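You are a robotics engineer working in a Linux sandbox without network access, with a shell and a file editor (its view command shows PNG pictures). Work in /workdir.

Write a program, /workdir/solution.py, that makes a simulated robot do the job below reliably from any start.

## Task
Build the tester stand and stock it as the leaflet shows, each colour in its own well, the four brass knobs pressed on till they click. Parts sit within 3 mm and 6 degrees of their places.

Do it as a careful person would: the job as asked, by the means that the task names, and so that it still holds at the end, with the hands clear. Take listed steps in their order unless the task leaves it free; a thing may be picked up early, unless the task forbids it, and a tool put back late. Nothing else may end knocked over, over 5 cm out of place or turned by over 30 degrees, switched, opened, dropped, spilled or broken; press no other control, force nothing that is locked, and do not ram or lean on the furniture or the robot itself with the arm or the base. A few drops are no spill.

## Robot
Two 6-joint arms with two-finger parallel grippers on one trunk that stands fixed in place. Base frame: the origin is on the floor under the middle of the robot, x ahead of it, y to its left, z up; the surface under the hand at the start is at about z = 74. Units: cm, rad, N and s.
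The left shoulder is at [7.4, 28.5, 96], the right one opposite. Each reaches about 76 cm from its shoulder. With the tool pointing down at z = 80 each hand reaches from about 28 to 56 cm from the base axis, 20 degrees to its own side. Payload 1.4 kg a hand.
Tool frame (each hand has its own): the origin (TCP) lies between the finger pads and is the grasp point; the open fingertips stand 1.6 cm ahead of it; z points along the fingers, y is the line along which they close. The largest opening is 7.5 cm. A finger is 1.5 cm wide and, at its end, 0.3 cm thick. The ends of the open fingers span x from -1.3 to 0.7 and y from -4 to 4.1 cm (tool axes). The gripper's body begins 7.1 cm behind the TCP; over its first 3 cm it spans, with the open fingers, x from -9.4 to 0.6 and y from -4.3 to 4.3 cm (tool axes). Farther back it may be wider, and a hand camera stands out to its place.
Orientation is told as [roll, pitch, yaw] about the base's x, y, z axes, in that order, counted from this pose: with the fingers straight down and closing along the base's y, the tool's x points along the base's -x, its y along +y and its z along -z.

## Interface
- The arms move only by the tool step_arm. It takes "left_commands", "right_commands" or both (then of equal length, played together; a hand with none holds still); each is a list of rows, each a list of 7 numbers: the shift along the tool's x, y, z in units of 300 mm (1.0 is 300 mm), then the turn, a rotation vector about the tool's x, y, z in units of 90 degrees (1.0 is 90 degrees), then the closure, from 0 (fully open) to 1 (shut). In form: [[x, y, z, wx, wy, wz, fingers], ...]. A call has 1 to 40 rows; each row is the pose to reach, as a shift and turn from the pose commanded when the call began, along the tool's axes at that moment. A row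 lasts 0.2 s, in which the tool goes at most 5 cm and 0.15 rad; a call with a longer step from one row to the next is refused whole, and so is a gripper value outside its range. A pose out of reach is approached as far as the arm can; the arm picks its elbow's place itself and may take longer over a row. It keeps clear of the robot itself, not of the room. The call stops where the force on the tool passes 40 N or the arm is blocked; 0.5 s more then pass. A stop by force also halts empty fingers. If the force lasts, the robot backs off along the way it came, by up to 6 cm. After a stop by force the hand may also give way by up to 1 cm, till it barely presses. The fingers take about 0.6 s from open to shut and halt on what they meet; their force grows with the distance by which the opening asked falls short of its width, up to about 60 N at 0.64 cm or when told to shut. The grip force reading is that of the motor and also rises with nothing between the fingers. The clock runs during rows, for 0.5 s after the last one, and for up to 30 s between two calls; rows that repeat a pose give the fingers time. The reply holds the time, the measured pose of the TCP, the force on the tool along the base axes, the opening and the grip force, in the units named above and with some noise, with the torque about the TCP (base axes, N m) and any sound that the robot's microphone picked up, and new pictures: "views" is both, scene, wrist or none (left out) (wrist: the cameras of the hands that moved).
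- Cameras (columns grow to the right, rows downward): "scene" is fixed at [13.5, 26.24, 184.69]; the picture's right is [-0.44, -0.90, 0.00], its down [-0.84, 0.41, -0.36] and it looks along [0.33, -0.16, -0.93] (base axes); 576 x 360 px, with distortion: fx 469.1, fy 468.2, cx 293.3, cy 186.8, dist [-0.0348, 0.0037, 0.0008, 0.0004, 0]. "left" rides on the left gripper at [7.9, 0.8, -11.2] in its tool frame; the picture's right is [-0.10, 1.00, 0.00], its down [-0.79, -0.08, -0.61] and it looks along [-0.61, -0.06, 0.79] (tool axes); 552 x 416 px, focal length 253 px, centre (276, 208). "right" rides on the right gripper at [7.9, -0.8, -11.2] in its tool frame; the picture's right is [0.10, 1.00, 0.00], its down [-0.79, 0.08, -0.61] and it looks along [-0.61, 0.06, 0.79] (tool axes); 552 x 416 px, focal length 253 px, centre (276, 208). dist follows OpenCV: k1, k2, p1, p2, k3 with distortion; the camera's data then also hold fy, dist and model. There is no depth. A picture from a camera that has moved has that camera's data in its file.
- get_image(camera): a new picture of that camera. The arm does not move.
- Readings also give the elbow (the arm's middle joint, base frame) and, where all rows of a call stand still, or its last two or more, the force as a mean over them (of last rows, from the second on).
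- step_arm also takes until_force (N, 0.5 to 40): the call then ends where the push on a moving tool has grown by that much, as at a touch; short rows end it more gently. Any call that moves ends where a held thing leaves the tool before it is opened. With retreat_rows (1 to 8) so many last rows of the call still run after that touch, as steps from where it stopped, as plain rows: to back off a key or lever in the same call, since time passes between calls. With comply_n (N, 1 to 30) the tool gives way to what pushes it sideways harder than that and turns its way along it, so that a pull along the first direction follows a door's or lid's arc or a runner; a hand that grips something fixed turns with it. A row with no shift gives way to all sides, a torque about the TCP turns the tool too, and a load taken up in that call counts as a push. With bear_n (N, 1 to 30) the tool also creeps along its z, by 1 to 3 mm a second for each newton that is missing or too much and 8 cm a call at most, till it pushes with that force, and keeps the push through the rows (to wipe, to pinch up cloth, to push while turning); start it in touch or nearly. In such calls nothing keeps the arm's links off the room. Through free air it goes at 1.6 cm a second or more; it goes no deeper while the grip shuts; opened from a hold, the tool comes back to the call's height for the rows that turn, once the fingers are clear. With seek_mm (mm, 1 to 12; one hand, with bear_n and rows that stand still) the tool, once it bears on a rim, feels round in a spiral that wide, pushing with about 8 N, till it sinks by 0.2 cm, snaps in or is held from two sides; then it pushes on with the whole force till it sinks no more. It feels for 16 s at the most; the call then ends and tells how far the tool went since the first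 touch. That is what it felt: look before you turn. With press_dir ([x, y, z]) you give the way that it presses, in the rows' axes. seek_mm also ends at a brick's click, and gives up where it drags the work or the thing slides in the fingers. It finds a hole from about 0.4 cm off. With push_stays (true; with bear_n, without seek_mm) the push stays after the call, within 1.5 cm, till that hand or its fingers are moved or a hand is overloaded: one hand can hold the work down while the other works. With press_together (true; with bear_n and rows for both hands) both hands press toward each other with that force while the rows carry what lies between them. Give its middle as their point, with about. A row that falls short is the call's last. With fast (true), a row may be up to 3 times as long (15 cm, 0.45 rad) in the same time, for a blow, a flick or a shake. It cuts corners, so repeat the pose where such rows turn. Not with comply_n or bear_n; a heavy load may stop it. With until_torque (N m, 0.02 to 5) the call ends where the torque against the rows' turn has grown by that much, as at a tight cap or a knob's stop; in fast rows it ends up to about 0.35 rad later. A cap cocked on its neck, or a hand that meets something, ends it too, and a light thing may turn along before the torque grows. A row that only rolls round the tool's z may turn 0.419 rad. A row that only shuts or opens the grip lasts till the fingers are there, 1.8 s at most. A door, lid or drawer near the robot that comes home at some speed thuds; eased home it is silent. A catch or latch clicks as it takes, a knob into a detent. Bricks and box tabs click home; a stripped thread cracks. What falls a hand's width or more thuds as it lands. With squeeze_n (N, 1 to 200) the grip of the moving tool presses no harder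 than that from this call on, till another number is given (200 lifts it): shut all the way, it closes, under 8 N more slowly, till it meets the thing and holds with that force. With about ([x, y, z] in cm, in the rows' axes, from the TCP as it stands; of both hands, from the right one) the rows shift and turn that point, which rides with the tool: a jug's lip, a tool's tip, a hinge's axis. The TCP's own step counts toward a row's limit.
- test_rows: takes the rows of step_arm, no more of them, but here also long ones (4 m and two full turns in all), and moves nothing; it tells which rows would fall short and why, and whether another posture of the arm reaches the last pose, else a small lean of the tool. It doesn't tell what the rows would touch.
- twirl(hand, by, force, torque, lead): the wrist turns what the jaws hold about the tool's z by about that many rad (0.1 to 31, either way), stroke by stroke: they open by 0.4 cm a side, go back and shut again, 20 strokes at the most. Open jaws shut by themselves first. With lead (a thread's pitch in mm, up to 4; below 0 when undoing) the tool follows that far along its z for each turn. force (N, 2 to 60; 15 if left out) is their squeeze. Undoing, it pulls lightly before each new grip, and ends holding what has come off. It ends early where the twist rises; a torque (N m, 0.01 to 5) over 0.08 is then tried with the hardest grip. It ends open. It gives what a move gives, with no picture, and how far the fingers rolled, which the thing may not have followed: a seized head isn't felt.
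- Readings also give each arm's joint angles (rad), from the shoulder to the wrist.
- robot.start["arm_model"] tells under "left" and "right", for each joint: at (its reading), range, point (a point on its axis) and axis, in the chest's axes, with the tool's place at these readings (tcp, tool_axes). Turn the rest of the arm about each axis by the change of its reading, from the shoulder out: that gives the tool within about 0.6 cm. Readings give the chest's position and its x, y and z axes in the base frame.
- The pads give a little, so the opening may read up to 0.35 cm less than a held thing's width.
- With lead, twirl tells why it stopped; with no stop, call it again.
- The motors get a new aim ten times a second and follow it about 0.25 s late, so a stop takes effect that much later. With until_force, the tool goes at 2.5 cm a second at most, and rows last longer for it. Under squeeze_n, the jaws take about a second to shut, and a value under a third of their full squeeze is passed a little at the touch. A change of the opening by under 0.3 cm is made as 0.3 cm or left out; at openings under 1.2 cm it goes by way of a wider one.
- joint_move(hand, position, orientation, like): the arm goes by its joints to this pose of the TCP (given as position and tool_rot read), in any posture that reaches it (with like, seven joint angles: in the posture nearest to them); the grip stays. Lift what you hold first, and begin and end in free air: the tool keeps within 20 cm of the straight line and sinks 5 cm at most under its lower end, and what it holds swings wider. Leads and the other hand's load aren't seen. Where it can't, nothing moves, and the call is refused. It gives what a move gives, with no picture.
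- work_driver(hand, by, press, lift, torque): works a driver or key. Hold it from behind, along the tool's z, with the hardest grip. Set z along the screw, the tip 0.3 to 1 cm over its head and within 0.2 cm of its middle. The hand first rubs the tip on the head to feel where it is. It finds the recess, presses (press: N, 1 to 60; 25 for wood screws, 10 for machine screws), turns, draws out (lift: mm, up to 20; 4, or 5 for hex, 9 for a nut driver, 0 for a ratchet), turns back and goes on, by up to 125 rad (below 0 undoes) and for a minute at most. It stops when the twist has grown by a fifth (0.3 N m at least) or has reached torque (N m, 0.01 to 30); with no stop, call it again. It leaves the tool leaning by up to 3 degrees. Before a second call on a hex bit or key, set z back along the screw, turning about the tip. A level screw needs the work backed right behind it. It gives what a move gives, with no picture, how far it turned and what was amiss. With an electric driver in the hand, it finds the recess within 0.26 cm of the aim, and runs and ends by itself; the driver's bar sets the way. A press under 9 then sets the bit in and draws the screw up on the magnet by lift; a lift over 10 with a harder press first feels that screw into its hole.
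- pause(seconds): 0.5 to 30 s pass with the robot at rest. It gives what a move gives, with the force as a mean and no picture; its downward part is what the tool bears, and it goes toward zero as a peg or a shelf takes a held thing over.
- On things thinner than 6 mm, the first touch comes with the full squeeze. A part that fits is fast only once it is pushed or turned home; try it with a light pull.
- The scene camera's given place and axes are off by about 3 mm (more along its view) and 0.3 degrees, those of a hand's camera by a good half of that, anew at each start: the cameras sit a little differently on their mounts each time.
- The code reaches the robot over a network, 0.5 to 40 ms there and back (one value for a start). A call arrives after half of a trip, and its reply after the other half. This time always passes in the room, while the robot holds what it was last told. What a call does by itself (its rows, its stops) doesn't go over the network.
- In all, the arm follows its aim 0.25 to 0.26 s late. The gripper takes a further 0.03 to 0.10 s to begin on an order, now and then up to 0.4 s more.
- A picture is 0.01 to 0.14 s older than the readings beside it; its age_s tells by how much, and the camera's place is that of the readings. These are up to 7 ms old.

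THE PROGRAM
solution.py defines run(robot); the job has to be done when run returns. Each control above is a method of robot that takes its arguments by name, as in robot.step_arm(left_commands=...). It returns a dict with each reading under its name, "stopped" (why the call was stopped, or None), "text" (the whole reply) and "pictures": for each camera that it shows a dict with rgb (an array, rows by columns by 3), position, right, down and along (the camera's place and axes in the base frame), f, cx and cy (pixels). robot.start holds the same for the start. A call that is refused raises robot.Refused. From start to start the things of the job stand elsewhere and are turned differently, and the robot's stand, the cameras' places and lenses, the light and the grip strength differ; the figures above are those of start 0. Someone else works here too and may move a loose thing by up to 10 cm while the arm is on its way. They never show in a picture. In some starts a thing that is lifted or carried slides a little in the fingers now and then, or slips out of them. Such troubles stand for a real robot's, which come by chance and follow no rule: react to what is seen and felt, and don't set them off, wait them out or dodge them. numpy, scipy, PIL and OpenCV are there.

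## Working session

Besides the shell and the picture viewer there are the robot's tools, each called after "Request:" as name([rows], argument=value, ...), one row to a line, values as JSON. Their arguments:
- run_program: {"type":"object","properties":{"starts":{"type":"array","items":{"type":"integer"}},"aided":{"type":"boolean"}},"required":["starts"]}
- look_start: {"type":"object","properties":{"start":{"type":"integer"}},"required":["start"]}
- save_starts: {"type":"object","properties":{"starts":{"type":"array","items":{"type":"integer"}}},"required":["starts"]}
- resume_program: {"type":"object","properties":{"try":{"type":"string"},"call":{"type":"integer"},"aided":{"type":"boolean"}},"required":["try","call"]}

Start 0 reads:
time_s: 0.0
left_position: [27.1, 3.28, 96.31]
left_tool_rot: [-0.002, -0.011, -0.014]
left_contact_force: [0.7, -0.4, 0.3]
left_wrist_torque: [-0.01, 0.04, 0.02]
left_width: 7.49
left_gripper_force: 0.0
left_joint angles: [0.813, 0.37, 0.0, 1.449, 1.312, 1.578, 0.799]
left_elbow: [13.88, 21.6, 120.61]
right_position: [34.55, -27.79, 96.09]
right_tool_rot: [0.012, 0.0, 0.003]
right_contact_force: [0.5, 0.0, -0.8]
right_wrist_torque: [0.01, -0.01, 0.0]
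right_width: 7.49
right_gripper_force: 0.1
right_joint angles: [0.061, 0.222, 0.0, 1.655, 1.265, 1.559, 0.058]
right_elbow: [13.81, -29.51, 121.8]
chest position: [-0.02, -0.01, 96.0]
chest axes: [[1.0, 0.0, 0.0], [0.0, 1.0, 0.0], [0.0, 0.0, 1.0]]
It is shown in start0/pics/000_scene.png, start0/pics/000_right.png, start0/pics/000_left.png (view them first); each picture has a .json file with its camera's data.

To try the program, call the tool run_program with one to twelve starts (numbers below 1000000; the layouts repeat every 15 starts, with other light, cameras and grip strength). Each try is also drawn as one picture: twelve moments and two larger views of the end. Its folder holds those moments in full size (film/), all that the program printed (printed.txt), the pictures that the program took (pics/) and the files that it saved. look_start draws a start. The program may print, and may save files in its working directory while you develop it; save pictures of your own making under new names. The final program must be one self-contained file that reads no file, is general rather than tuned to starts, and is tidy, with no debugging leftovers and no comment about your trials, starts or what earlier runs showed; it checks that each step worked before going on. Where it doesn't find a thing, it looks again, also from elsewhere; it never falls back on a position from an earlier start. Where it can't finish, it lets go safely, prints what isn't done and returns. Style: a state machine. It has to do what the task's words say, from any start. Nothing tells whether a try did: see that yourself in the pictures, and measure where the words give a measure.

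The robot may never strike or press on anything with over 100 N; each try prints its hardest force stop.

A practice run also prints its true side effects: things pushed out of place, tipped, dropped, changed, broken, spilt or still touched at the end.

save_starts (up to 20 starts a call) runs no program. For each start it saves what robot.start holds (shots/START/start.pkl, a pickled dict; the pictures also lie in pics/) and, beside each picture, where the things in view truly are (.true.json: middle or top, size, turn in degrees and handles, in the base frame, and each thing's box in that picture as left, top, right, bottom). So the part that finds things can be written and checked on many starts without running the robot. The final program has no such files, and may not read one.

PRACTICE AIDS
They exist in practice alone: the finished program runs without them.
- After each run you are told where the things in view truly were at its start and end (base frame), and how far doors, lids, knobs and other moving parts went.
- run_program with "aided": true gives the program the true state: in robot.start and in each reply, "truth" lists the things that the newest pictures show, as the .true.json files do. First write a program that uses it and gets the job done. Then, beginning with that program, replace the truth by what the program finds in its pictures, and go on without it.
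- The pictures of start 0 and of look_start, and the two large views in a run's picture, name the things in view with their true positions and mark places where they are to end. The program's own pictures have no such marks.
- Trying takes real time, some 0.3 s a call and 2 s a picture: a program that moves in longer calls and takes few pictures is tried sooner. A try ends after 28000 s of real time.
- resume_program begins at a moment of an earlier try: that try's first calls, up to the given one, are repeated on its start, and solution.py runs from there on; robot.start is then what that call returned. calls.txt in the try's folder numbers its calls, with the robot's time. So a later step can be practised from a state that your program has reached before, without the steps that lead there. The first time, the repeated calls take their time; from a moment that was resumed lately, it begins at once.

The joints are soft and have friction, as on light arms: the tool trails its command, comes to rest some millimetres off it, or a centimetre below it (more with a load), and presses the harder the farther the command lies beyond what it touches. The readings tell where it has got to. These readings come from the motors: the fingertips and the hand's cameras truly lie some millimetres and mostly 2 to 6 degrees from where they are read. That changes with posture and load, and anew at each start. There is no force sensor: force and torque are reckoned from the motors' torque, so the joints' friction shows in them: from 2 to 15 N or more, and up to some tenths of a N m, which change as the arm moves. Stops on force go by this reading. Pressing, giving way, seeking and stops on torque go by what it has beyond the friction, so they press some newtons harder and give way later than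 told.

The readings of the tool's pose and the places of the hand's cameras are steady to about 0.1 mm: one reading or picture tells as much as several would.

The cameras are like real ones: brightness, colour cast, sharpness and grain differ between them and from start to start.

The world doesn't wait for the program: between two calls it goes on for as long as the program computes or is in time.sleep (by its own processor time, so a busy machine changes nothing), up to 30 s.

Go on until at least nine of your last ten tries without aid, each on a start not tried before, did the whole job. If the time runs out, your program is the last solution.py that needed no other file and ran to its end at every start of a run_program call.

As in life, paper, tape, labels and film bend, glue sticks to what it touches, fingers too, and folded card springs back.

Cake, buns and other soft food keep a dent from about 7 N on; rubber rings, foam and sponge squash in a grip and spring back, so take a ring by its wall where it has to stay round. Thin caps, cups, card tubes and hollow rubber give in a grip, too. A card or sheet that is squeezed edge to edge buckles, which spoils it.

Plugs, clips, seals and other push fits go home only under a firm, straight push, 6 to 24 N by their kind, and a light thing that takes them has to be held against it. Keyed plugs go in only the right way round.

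```bash
cd /workdir; ls -laR . | head -50; nproc; free -g; python3 -c "import cv2, numpy, scipy; print(cv2.__version__, numpy.__version__, scipy.__version__)"; cat start0/pics/*.json
```

```text
.:
total 16
drwxr-xr-x  4 agent agent 4096 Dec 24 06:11 .
drwxr-xr-x 22 root  root  4096 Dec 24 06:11 ..
drwxr-xr-x  2 agent agent 4096 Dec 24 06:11 pics
drwxr-xr-x  3 agent agent 4096 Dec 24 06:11 start0

./pics:
total 8
drwxr-xr-x 2 agent agent 4096 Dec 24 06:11 .
drwxr-xr-x 4 agent agent 4096 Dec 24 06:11 ..

./start0:
total 12
drwxr-xr-x 3 agent agent 4096 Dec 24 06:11 .
drwxr-xr-x 4 agent agent 4096 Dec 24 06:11 ..
drwxr-xr-x 2 agent agent 4096 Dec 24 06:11 pics

./start0/pics:
total 904
drwxr-xr-x 2 agent agent   4096 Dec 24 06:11 .
drwxr-xr-x 3 agent agent   4096 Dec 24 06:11 ..
-rw-r--r-- 1 agent agent    195 Jan  1  1970 000_left.json
-rw-r--r-- 1 agent agent 282679 Jan  1  1970 000_left.png
-rw-r--r-- 1 agent agent    195 Jan  1  1970 000_right.json
-rw-r--r-- 1 agent agent 311606 Jan  1  1970 000_right.png
-rw-r--r-- 1 agent agent    274 Jan  1  1970 000_scene.json
-rw-r--r-- 1 agent agent 301902 Jan  1  1970 000_scene.png
2
               total        used        free      shared  buff/cache   available
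Mem:               3           0           3           0           0           3
Swap:              0           0           0
4.12.0 2.3.5 1.16.1
{"position": [18.95, 4.15, 107.51], "right": [0.112, 0.9937, -0.0018], "down": [0.7786, -0.0866, 0.6214], "along": [0.6174, -0.071, -0.7834], "f": 253.3, "cx": 276.0, "cy": 208.0, "age_s": 0.033}{"position": [26.64, -28.75, 107.31], "right": [-0.1005, 0.9949, 0.0104], "down": [0.7858, 0.0729, 0.6142], "along": [0.6103, 0.07, -0.7891], "f": 253.3, "cx": 276.0, "cy": 208.0, "age_s": 0.033}{"position": [13.5, 26.24, 184.69], "right": [-0.4395, -0.8982, 0.0], "down": [-0.8363, 0.4092, -0.3648], "along": [0.3276, -0.1603, -0.9311], "f": 469.1, "cx": 293.3, "cy": 186.8, "fy": 468.2, "dist": [-0.0348, 0.0037, 0.0008, 0.0004, 0], "model": "radial", "age_s": 0.039}
```

View /workdir/start0/pics/000_scene.png

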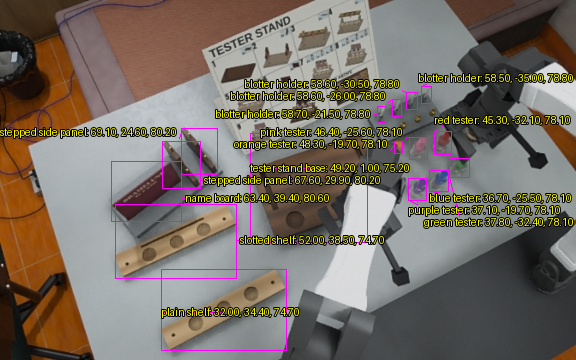

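View /workdir/start0/pics/000_right.png

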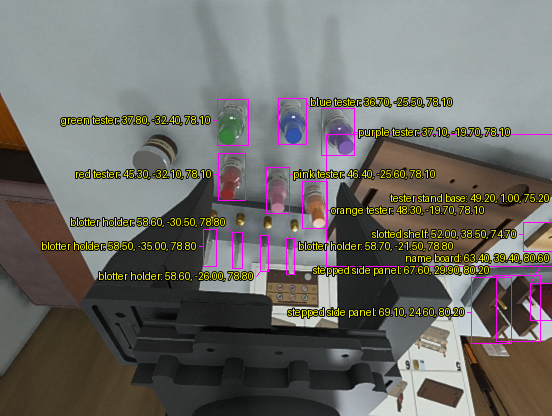

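View /workdir/start0/pics/000_left.png

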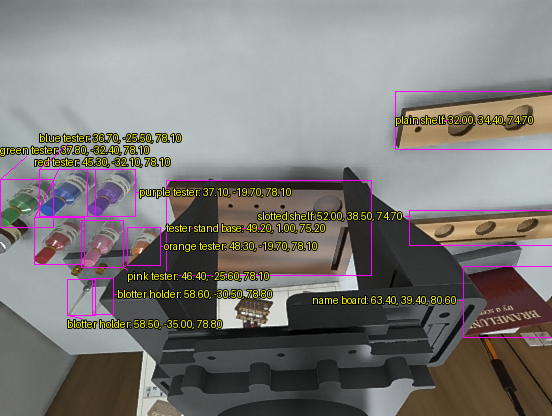

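Request:
save_starts(starts=[0,1,2,3,4,5,6,7,8,9,10,11,12,13,14])

```text
shots/0: start.pkl, pics/000_scene.true.json, pics/000_right.true.json, pics/000_left.true.json
shots/1: start.pkl, pics/000_scene.true.json, pics/000_right.true.json, pics/000_left.true.json
shots/2: start.pkl, pics/000_scene.true.json, pics/000_right.true.json, pics/000_left.true.json
shots/3: start.pkl, pics/000_scene.true.json, pics/000_right.true.json, pics/000_left.true.json
shots/4: start.pkl, pics/000_scene.true.json, pics/000_right.true.json, pics/000_left.true.json
shots/5: start.pkl, pics/000_scene.true.json, pics/000_right.true.json, pics/000_left.true.json
shots/6: start.pkl, pics/000_scene.true.json, pics/000_right.true.json, pics/000_left.true.json
shots/7: start.pkl, pics/000_scene.true.json, pics/000_right.true.json, pics/000_left.true.json
shots/8: start.pkl, pics/000_scene.true.json, pics/000_right.true.json, pics/000_left.true.json
shots/9: start.pkl, pics/000_scene.true.json, pics/000_right.true.json, pics/000_left.true.json
shots/10: start.pkl, pics/000_scene.true.json, pics/000_right.true.json, pics/000_left.true.json
shots/11: start.pkl, pics/000_scene.true.json, pics/000_right.true.json, pics/000_left.true.json
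shots/12: start.pkl, pics/000_scene.true.json, pics/000_right.true.json, pics/000_left.true.json
shots/13: start.pkl, pics/000_scene.true.json, pics/000_right.true.json, pics/000_left.true.json
shots/14: start.pkl, pics/000_scene.true.json, pics/000_right.true.json, pics/000_left.true.json
```

Request:
look_start(start=1)

```text
time_s: 0.0
left_position: [27.23, 1.28, 96.24]
left_tool_rot: [0.002, -0.009, -0.012]
left_contact_force: [-0.2, 0.4, 0.3]
left_wrist_torque: [0.02, -0.01, -0.02]
left_width: 7.52
left_gripper_force: 0.0
left_joint angles: [0.846, 0.438, 0.0, 1.358, 1.342, 1.58, 0.834]
left_elbow: [14.7, 20.09, 119.91]
right_position: [30.77, -33.97, 102.12]
right_tool_rot: [0.005, 0.002, 0.014]
right_contact_force: [0.8, -0.1, 0.4]
right_wrist_torque: [0.03, 0.02, 0.0]
right_width: 7.52
right_gripper_force: 0.1
right_joint angles: [-0.136, 0.098, 0.0, 1.56, 1.487, 1.566, -0.15]
right_elbow: [10.51, -30.6, 122.31]
chest position: [0.01, -0.0, 96.0]
chest axes: [[1.0, 0.0, 0.0], [0.0, 1.0, 0.0], [0.0, 0.0, 1.0]]
pictures: runs/002_start1/pics/000_scene.png, runs/002_start1/pics/000_right.png, runs/002_start1/pics/000_left.png
```

```bash
cd /workdir; ls -R shots/0 runs; cat shots/0/pics/000_scene.true.json; echo; python3 -c "
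import pickle
s=pickle.load(open('shots/0/start.pkl','rb'))
for k,v in s.items():
    if k=='pictures':
        for c,p in v.items(): print(c,{a:(b if a!='rgb' else b.shape) for a,b in p.items()})
    else: print(k,repr(v))
"
```

```text
runs:
002_start1

runs/002_start1:
pics

runs/002_start1/pics:
000_left.json
000_left.png
000_right.json
000_right.png
000_scene.json
000_scene.png

shots/0:
pics
start.pkl

shots/0/pics:
000_left.json
000_left.png
000_left.true.json
000_right.json
000_right.png
000_right.true.json
000_scene.json
000_scene.png
000_scene.true.json
{"time_s": 0.0, "things": [{"name": "tester stand base", "centre": [49.2, 1.0, 75.2], "size": [30.0, 19.6, 2.4], "yaw": -96.0, "tilt": 0, "foot_top_z": [74.0, 76.4], "box": [250, 133, 367, 242]}, {"name": "stepped side panel", "centre": [67.6, 29.9, 80.2], "size": [1.2, 11.0, 11.2], "yaw": -75.0, "tilt": 0, "foot_top_z": [74.6, 85.8], "box": [162, 141, 200, 188]}, {"name": "stepped side panel", "centre": [69.1, 24.6, 80.2], "size": [1.2, 11.0, 11.2], "yaw": -75.0, "tilt": 0, "foot_top_z": [74.6, 85.8], "box": [181, 128, 217, 174]}, {"name": "plain shelf", "centre": [32.0, 34.4, 74.7], "size": [29.0, 5.0, 1.4], "yaw": -88.0, "tilt": 0, "foot_top_z": [74.0, 75.4], "box": [161, 269, 286, 350]}, {"name": "slotted shelf", "centre": [52.0, 38.5, 74.7], "size": [29.0, 5.6, 1.4], "yaw": -90.0, "tilt": 0, "foot_top_z": [74.0, 75.4], "box": [115, 204, 236, 278]}, {"name": "name board", "centre": [63.4, 39.4, 80.6], "size": [16.0, 0.4, 12.5], "yaw": -75.0, "tilt": 0, "foot_top_z": [74.4, 86.9], "box": [111, 161, 181, 221]}, {"name": "pink tester", "centre": [46.4, -25.6, 78.1], "size": [3.1, 3.1, 8.2], "yaw": 110.0, "tilt": 0, "foot_top_z": [74.0, 82.2], "box": [409, 137, 427, 159]}, {"name": "purple tester", "centre": [37.1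, -19.7, 78.1], "size": [3.1, 3.1, 8.2], "yaw": -57.0, "tilt": 0, "foot_top_z": [74.0, 82.2], "box": [408, 178, 426, 200]}, {"name": "red tester", "centre": [45.3, -32.1, 78.1], "size": [3.1, 3.1, 8.2], "yaw": 172.0, "tilt": 0, "foot_top_z": [74.0, 82.2], "box": [434, 131, 451, 154]}, {"name": "green tester", "centre": [37.8, -32.4, 78.1], "size": [3.1, 3.1, 8.2], "yaw": 36.0, "tilt": 0, "foot_top_z": [74.0, 82.2], "box": [449, 158, 469, 177]}, {"name": "orange tester", "centre": [48.3, -19.7, 78.1], "size": [3.1, 3.1, 8.2], "yaw": 53.0, "tilt": 0, "foot_top_z": [74.0, 82.2], "box": [394, 141, 402, 153]}, {"name": "blue tester", "centre": [36.7, -25.5, 78.1], "size": [3.1, 3.1, 8.2], "yaw": -30.0, "tilt": 0, "foot_top_z": [74.0, 82.2], "box": [429, 170, 448, 191]}, {"name": "blotter holder", "centre": [58.7, -21.5, 78.8], "size": [1.2, 1.2, 8.4], "yaw": -91.0, "tilt": 0, "foot_top_z": [74.6, 83.0], "box": [377, 106, 385, 122]}, {"name": "blotter holder", "centre": [58.6, -26.0, 78.8], "size": [1.2, 1.2, 8.4], "yaw": -91.0, "tilt": 0, "foot_top_z": [74.6, 83.0], "box": [392, 99, 401, 116]}, {"name": "blotter holder", "centre": [58.6, -30.5, 78.8], "size": [1.2, 1.2, 8.4], "yaw": -91.0, "tilt": 0, "foot_top_z": [74.6, 83.0], "box": [406, 92, 417, 109]}, {"name": "blotter holder", "centre": [58.5, -35.0, 78.8], "size": [1.2, 1.2, 8.4], "yaw": -91.0, "tilt": 0, "foot_top_z": [74.6, 83.0], "box": [421, 86, 431, 103]}]}
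stopped None
text 'time_s: 0.0\nleft_position: [27.1, 3.28, 96.31]\nleft_tool_rot: [-0.002, -0.011, -0.014]\nleft_contact_force: [0.7, -0.4, 0.3]\nleft_wrist_torque: [-0.01, 0.04, 0.02]\nleft_width: 7.49\nleft_gripper_force: 0.0\nleft_joint angles: [0.813, 0.37, 0.0, 1.449, 1.312, 1.578, 0.799]\nleft_elbow: [13.88, 21.6, 120.61]\nright_position: [34.55, -27.79, 96.09]\nright_tool_rot: [0.012, 0.0, 0.003]\nright_contact_force: [0.5, 0.0, -0.8]\nright_wrist_torque: [0.01, -0.01, 0.0]\nright_width: 7.49\nright_gripper_force: 0.1\nright_joint angles: [0.061, 0.222, 0.0, 1.655, 1.265, 1.559, 0.058]\nright_elbow: [13.81, -29.51, 121.8]\nchest position: [-0.02, -0.01, 96.0]\nchest axes: [[1.0, 0.0, 0.0], [0.0, 1.0, 0.0], [0.0, 0.0, 1.0]]'
time_s 0.0
left_position [27.1, 3.28, 96.31]
left_tool_rot [-0.002, -0.011, -0.014]
left_contact_force [0.7, -0.4, 0.3]
left_wrist_torque [-0.01, 0.04, 0.02]
left_width 7.49
left_gripper_force 0.0
left_joint angles [0.813, 0.37, 0.0, 1.449, 1.312, 1.578, 0.799]
left_elbow [13.88, 21.6, 120.61]
right_position [34.55, -27.79, 96.09]
right_tool_rot [0.012, 0.0, 0.003]
right_contact_force [0.5, 0.0, -0.8]
right_wrist_torque [0.01, -0.01, 0.0]
right_width 7.49
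right_gripper_force 0.1
right_joint angles [0.061, 0.222, 0.0, 1.655, 1.265, 1.559, 0.058]
right_elbow [13.81, -29.51, 121.8]
chest position [-0.02, -0.01, 96.0]
chest axes [[1.0, 0.0, 0.0], [0.0, 1.0, 0.0], [0.0, 0.0, 1.0]]
scene {'position': array([ 13.5 ,  26.24, 184.69]), 'right': array([-0.4395, -0.8982,  0.    ]), 'down': array([-0.8363,  0.4092, -0.3648]), 'along': array([ 0.3276, -0.1603, -0.9311]), 'f': 469.1, 'cx': 293.3, 'cy': 186.8, 'fy': 468.2, 'dist': array([-0.0348,  0.0037,  0.0008,  0.0004,  0.    ]), 'model': 'radial', 'age_s': 0.039, 'rgb': (360, 576, 3)}
right {'position': array([ 26.64, -28.75, 107.31]), 'right': array([-0.1005,  0.9949,  0.0104]), 'down': array([0.7858, 0.0729, 0.6142]), 'along': array([ 0.6103,  0.07  , -0.7891]), 'f': 253.3, 'cx': 276.0, 'cy': 208.0, 'age_s': 0.033, 'rgb': (416, 552, 3)}
left {'position': array([ 18.95,   4.15, 107.51]), 'right': array([ 0.112 ,  0.9937, -0.0018]), 'down': array([ 0.7786, -0.0866,  0.6214]), 'along': array([ 0.6174, -0.071 , -0.7834]), 'f': 253.3, 'cx': 276.0, 'cy': 208.0, 'age_s': 0.033, 'rgb': (416, 552, 3)}
arm_model {'left': {'at': [0.81297, 0.37018, 0.0, 1.44915, 1.31319, 1.57708, 0.79901], 'range': [[-2.58309, 3.01942], [-1.53589, 2.05949], [0.0, 0.0], [0.03491, 3.05433], [-1.53589, 1.53589], [0.03491, 3.10669], [-2.05949, 2.05949]], 'point': [[6.0, 30.0, -4.09], [7.37, 28.55, 0.0], [7.37, 28.55, 0.0], [13.94, 21.61, 24.61], [31.27, 3.29, 24.4], [34.03, 0.37, 17.04], [31.36, 3.23, 13.47]], 'axis': [[0.0, 0.0, -1.0], [0.7264, 0.6873, 0.0], [0.0, 0.0, 0.0], [0.7264, 0.6873, 0.0], [0.7264, 0.6873, 0.0], [0.6873, -0.7264, 0.009], [-0.0108, 0.0022, 0.9999]], 'slides': [False, False, False, False, False, False, False], 'tcp': [27.1, 3.27, 0.32], 'tool_axes': [[-0.9998, 0.0139, -0.0108], [0.014, 0.9999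, -0.002], [0.0108, -0.0022, -0.9999]]}, 'right': {'at': [0.06144, 0.22201, 0.0, 1.65387, 1.26467, 1.55928, 0.05742], 'range': [[-2.58309, 3.01942], [-1.53589, 2.05949], [0.0, 0.0], [0.03491, 3.05433], [-1.53589, 1.53589], [0.03491, 3.10669], [-2.05949, 2.05949]], 'point': [[6.0, -30.0, -4.09], [8.0, -29.87, 0.0], [8.0, -29.87, 0.0], [13.8, -29.52, 25.75], [38.92, -27.97, 24.12], [42.87, -27.73, 16.72], [38.93, -27.93, 13.19]], 'axis': [[0.0, 0.0, 1.0], [-0.0614, 0.9981, 0.0], [0.0, 0.0, 0.0], [-0.0614, 0.9981, 0.0], [-0.0614, 0.9981, 0.0], [-0.9981, -0.0614, -0.0012], [0.0005, 0.0115, -0.9999]], 'slides': [False, False, False, False, False, False, False], 'tcp': [34.54, -27.8, 0.09], 'tool_axes': [[-1.0, -0.004, -0.0005], [-0.0041, 0.9999, 0.0115], [0.0005, 0.0115, -0.9999]]}}
```

```bash
cd /workdir; mkdir -p tmp; python3 -c "
import cv2,numpy as np
ims=[cv2.imread(f'shots/{i}/pics/000_scene.png') for i in range(15)]
print([i.shape for i in ims])
for k in range(4):
    s=[cv2.resize(i,None,fx=1.5,fy=1.5,interpolation=cv2.INTER_CUBIC) for i in ims[4*k:4*k+4]]
    while len(s)<4: s.append(s[0]*0)
    cv2.imwrite(f'tmp/m{k}.png',np.vstack([np.hstack(s[:2]),np.hstack(s[2:])]))
"
```

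```text
[(360, 576, 3), (360, 576, 3), (360, 576, 3), (360, 576, 3), (360, 576, 3), (360, 576, 3), (360, 576, 3), (360, 576, 3), (360, 576, 3), (360, 576, 3), (360, 576, 3), (360, 576, 3), (360, 576, 3), (360, 576, 3), (360, 576, 3)]
```

View /workdir/tmp/m0.png

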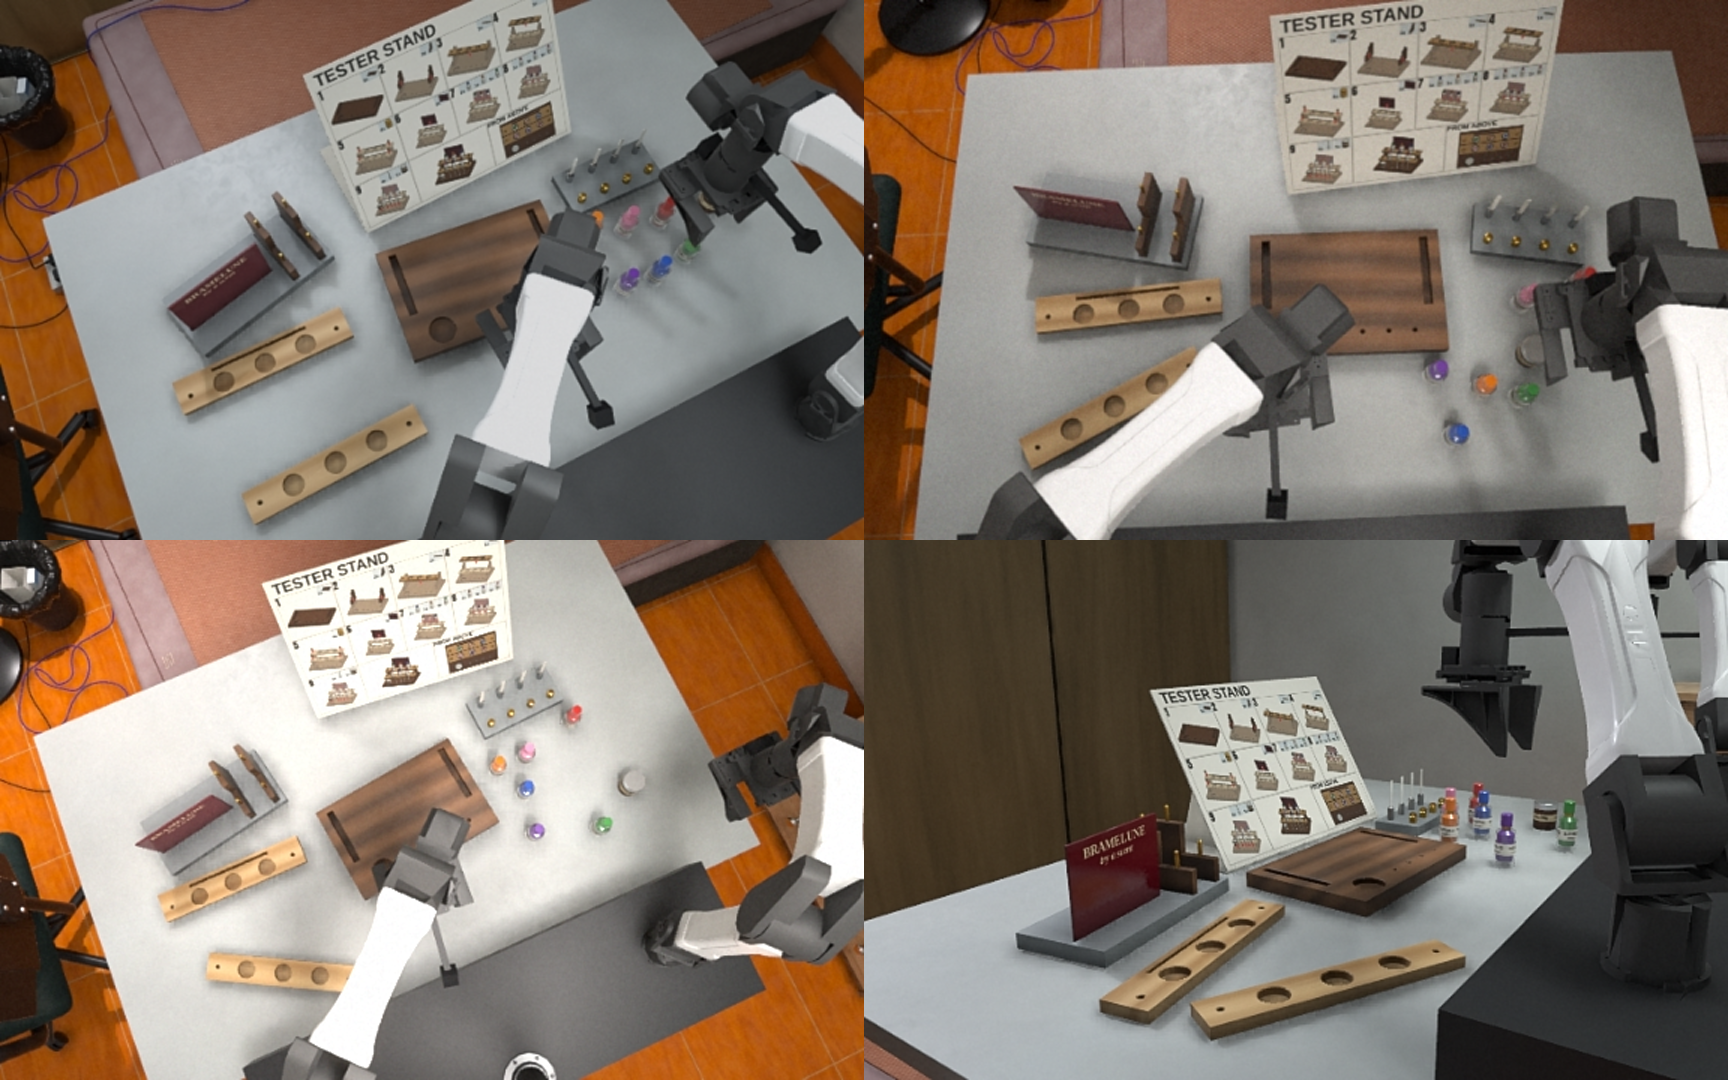

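View /workdir/tmp/m1.png

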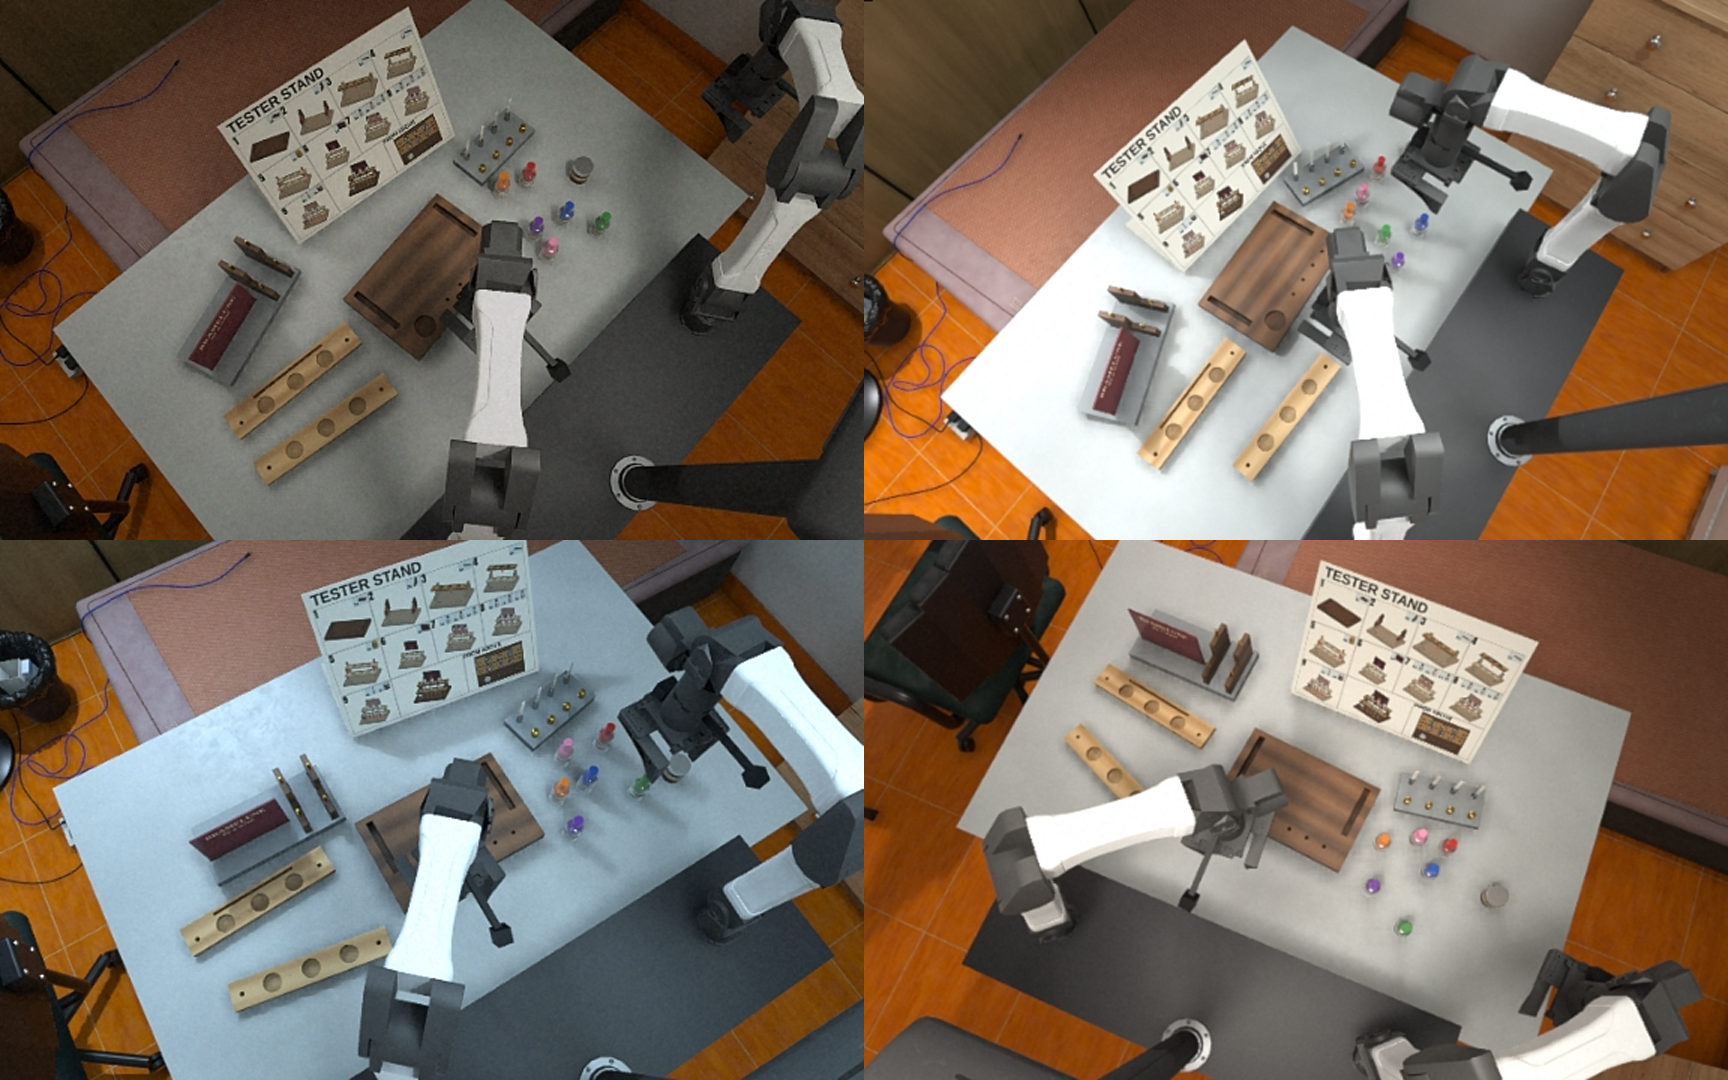

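View /workdir/tmp/m2.png

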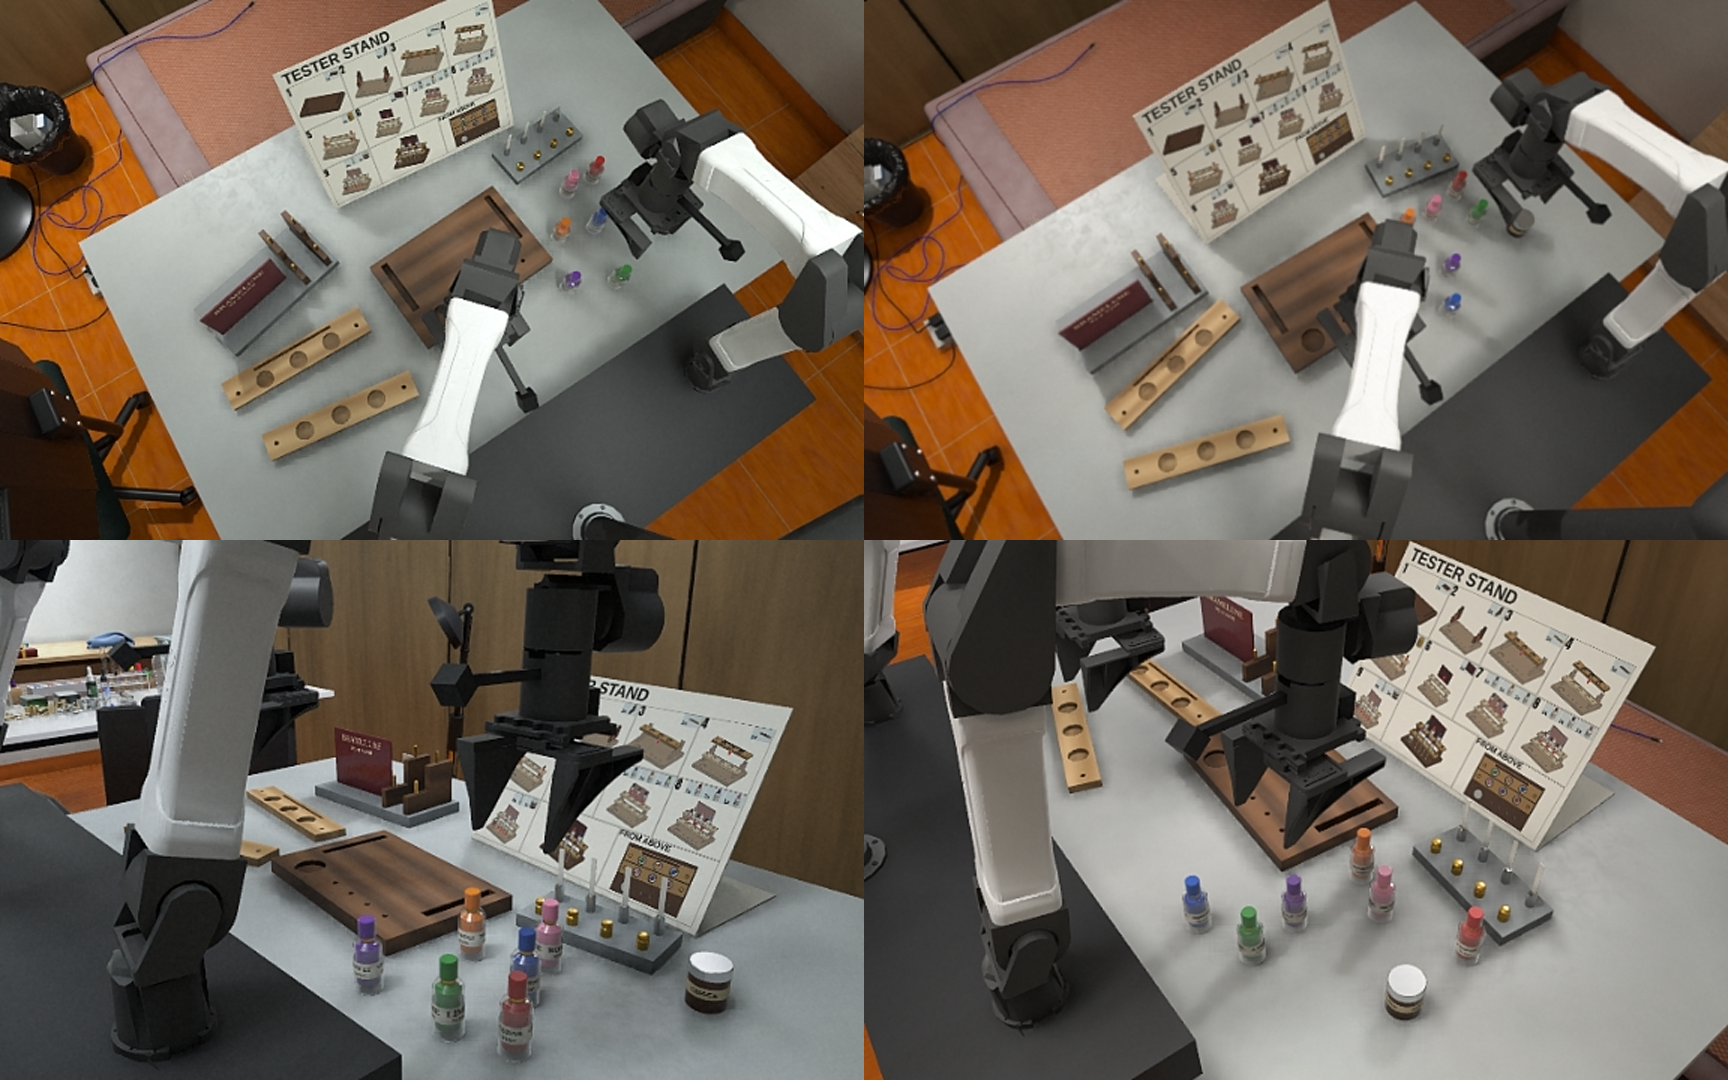

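View /workdir/tmp/m3.png

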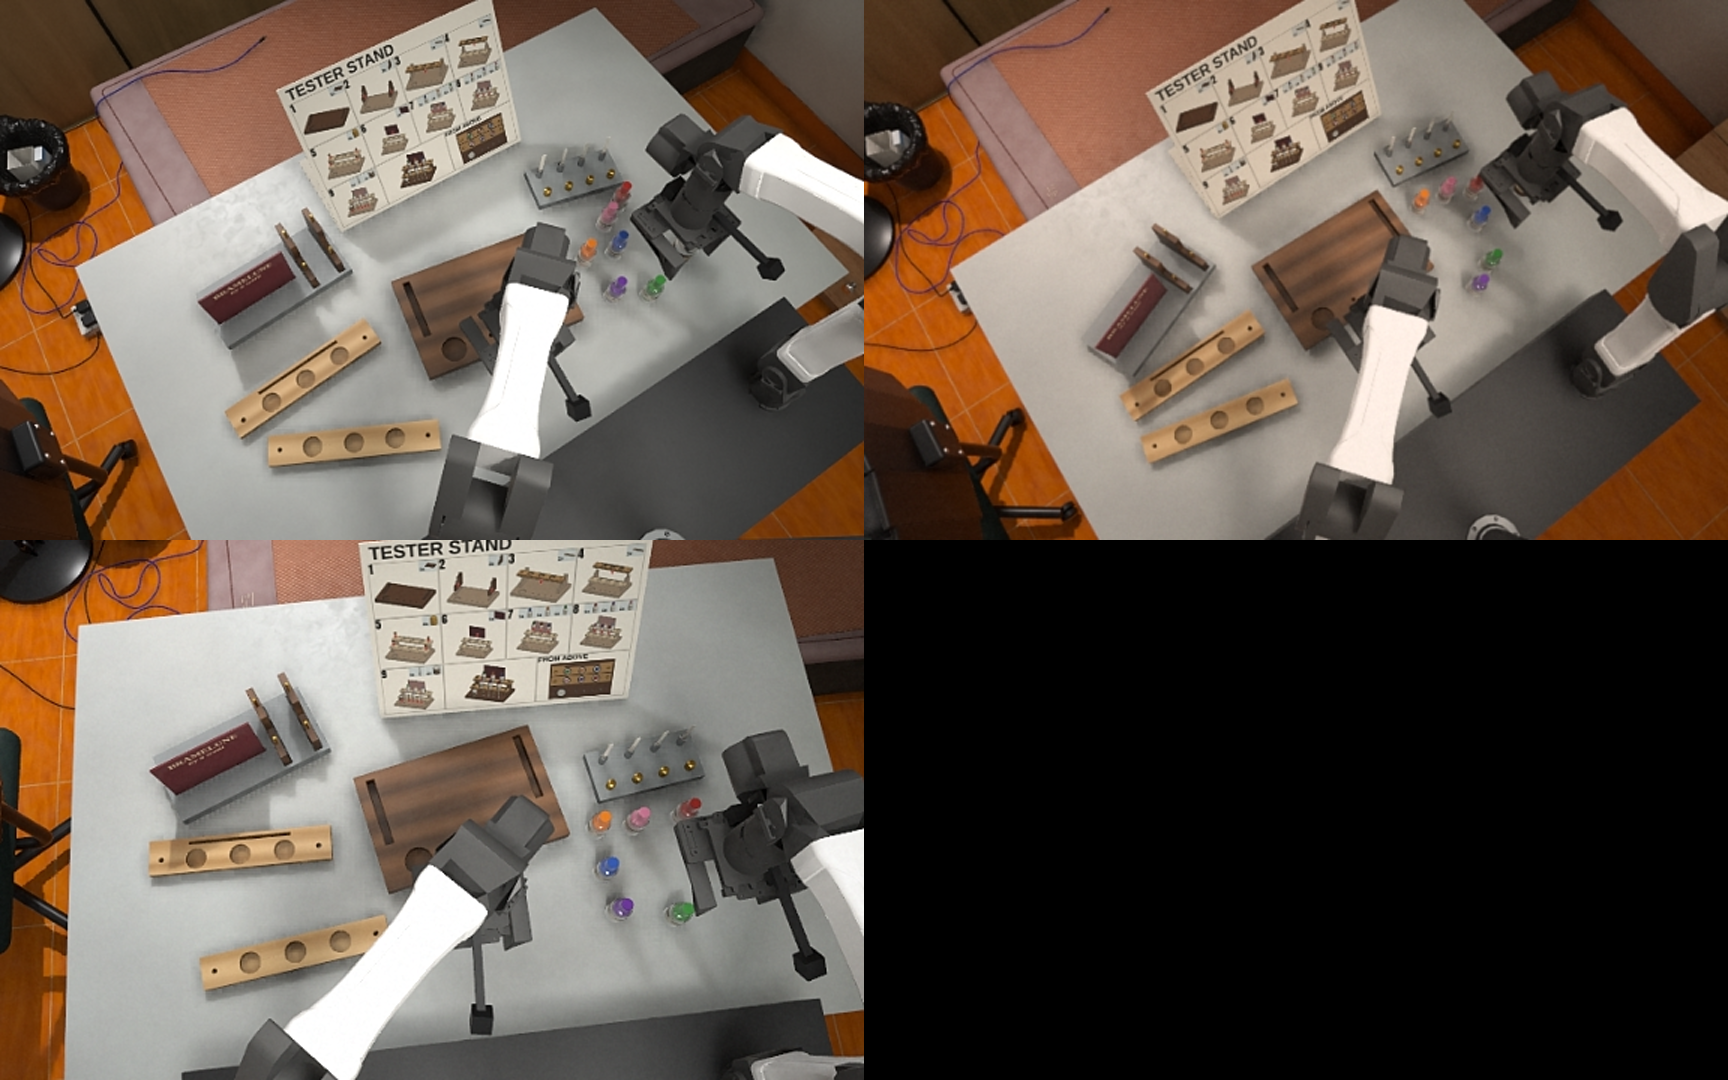

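```bash
cd /workdir; cat > tmp/lay.py <<'E'
import json,collections,pickle
D=collections.defaultdict(list)
for i in range(15):
    seen={}
    for c in ['scene','left','right']:
        for t in json.load(open(f'shots/{i}/pics/000_{c}.true.json'))['things']:
            seen[(t['name'],tuple(t['centre']))]=t
    for k,t in seen.items(): D[k[0]].append((i,*t['centre'][:2],t['yaw']))
    if i in(0,1,2,3):
        for k,t in seen.items():
            if k[0] not in globals().setdefault('N',set()): N.add(k[0]); print({a:b for a,b in t.items() if a not in('box',)})
    s=pickle.load(open(f'shots/{i}/start.pkl','rb'))
    print(i,s['left_position'],s['right_position'],s['scene']['position'],s['scene']['f'],s['left']['f'],s['right']['f'],s['left']['rgb'].shape, s['scene']['rgb'].shape,s['arm_model']['left']['point'][0],s['arm_model']['right']['point'][0],s['chest position'])
for k,v in D.items():
    if 'blotter' in k or 'tester' in k and 'base' not in k:
        import numpy as np
        a=np.array(v);print(k,a[:,1:3].min(0),a[:,1:3].max(0),len(a))
    else: print(k,v)
E
python3 tmp/lay.py
```

```text
{'name': 'tester stand base', 'centre': [49.2, 1.0, 75.2], 'size': [30.0, 19.6, 2.4], 'yaw': -96.0, 'tilt': 0, 'foot_top_z': [74.0, 76.4]}
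{'name': 'stepped side panel', 'centre': [67.6, 29.9, 80.2], 'size': [1.2, 11.0, 11.2], 'yaw': -75.0, 'tilt': 0, 'foot_top_z': [74.6, 85.8]}
{'name': 'plain shelf', 'centre': [32.0, 34.4, 74.7], 'size': [29.0, 5.0, 1.4], 'yaw': -88.0, 'tilt': 0, 'foot_top_z': [74.0, 75.4]}
{'name': 'slotted shelf', 'centre': [52.0, 38.5, 74.7], 'size': [29.0, 5.6, 1.4], 'yaw': -90.0, 'tilt': 0, 'foot_top_z': [74.0, 75.4]}
{'name': 'name board', 'centre': [63.4, 39.4, 80.6], 'size': [16.0, 0.4, 12.5], 'yaw': -75.0, 'tilt': 0, 'foot_top_z': [74.4, 86.9]}
{'name': 'pink tester', 'centre': [46.4, -25.6, 78.1], 'size': [3.1, 3.1, 8.2], 'yaw': 110.0, 'tilt': 0, 'foot_top_z': [74.0, 82.2]}
{'name': 'purple tester', 'centre': [37.1, -19.7, 78.1], 'size': [3.1, 3.1, 8.2], 'yaw': -57.0, 'tilt': 0, 'foot_top_z': [74.0, 82.2]}
{'name': 'red tester', 'centre': [45.3, -32.1, 78.1], 'size': [3.1, 3.1, 8.2], 'yaw': 172.0, 'tilt': 0, 'foot_top_z': [74.0, 82.2]}
{'name': 'green tester', 'centre': [37.8, -32.4, 78.1], 'size': [3.1, 3.1, 8.2], 'yaw': 36.0, 'tilt': 0, 'foot_top_z': [74.0, 82.2]}
{'name': 'orange tester', 'centre': [48.3, -19.7, 78.1], 'size': [3.1, 3.1, 8.2], 'yaw': 53.0, 'tilt': 0, 'foot_top_z': [74.0, 82.2]}
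{'name': 'blue tester', 'centre': [36.7, -25.5, 78.1], 'size': [3.1, 3.1, 8.2], 'yaw': -30.0, 'tilt': 0, 'foot_top_z': [74.0, 82.2]}
{'name': 'blotter holder', 'centre': [58.7, -21.5, 78.8], 'size': [1.2, 1.2, 8.4], 'yaw': -91.0, 'tilt': 0, 'foot_top_z': [74.6, 83.0]}Traceback (most recent call last):
  File "/workdir/tmp/lay.py", line 13, in <module>
    print(i,s['left_position'],s['right_position'],s['scene']['position'],s['scene']['f'],s['left']['f'],s['right']['f'],s['left']['rgb'].shape, s['scene']['rgb'].shape,s['arm_model']['left']['point'][0],s['arm_model']['right']['point'][0],s['chest position'])
                                                   ~^^^^^^^^^
KeyError: 'scene'
```

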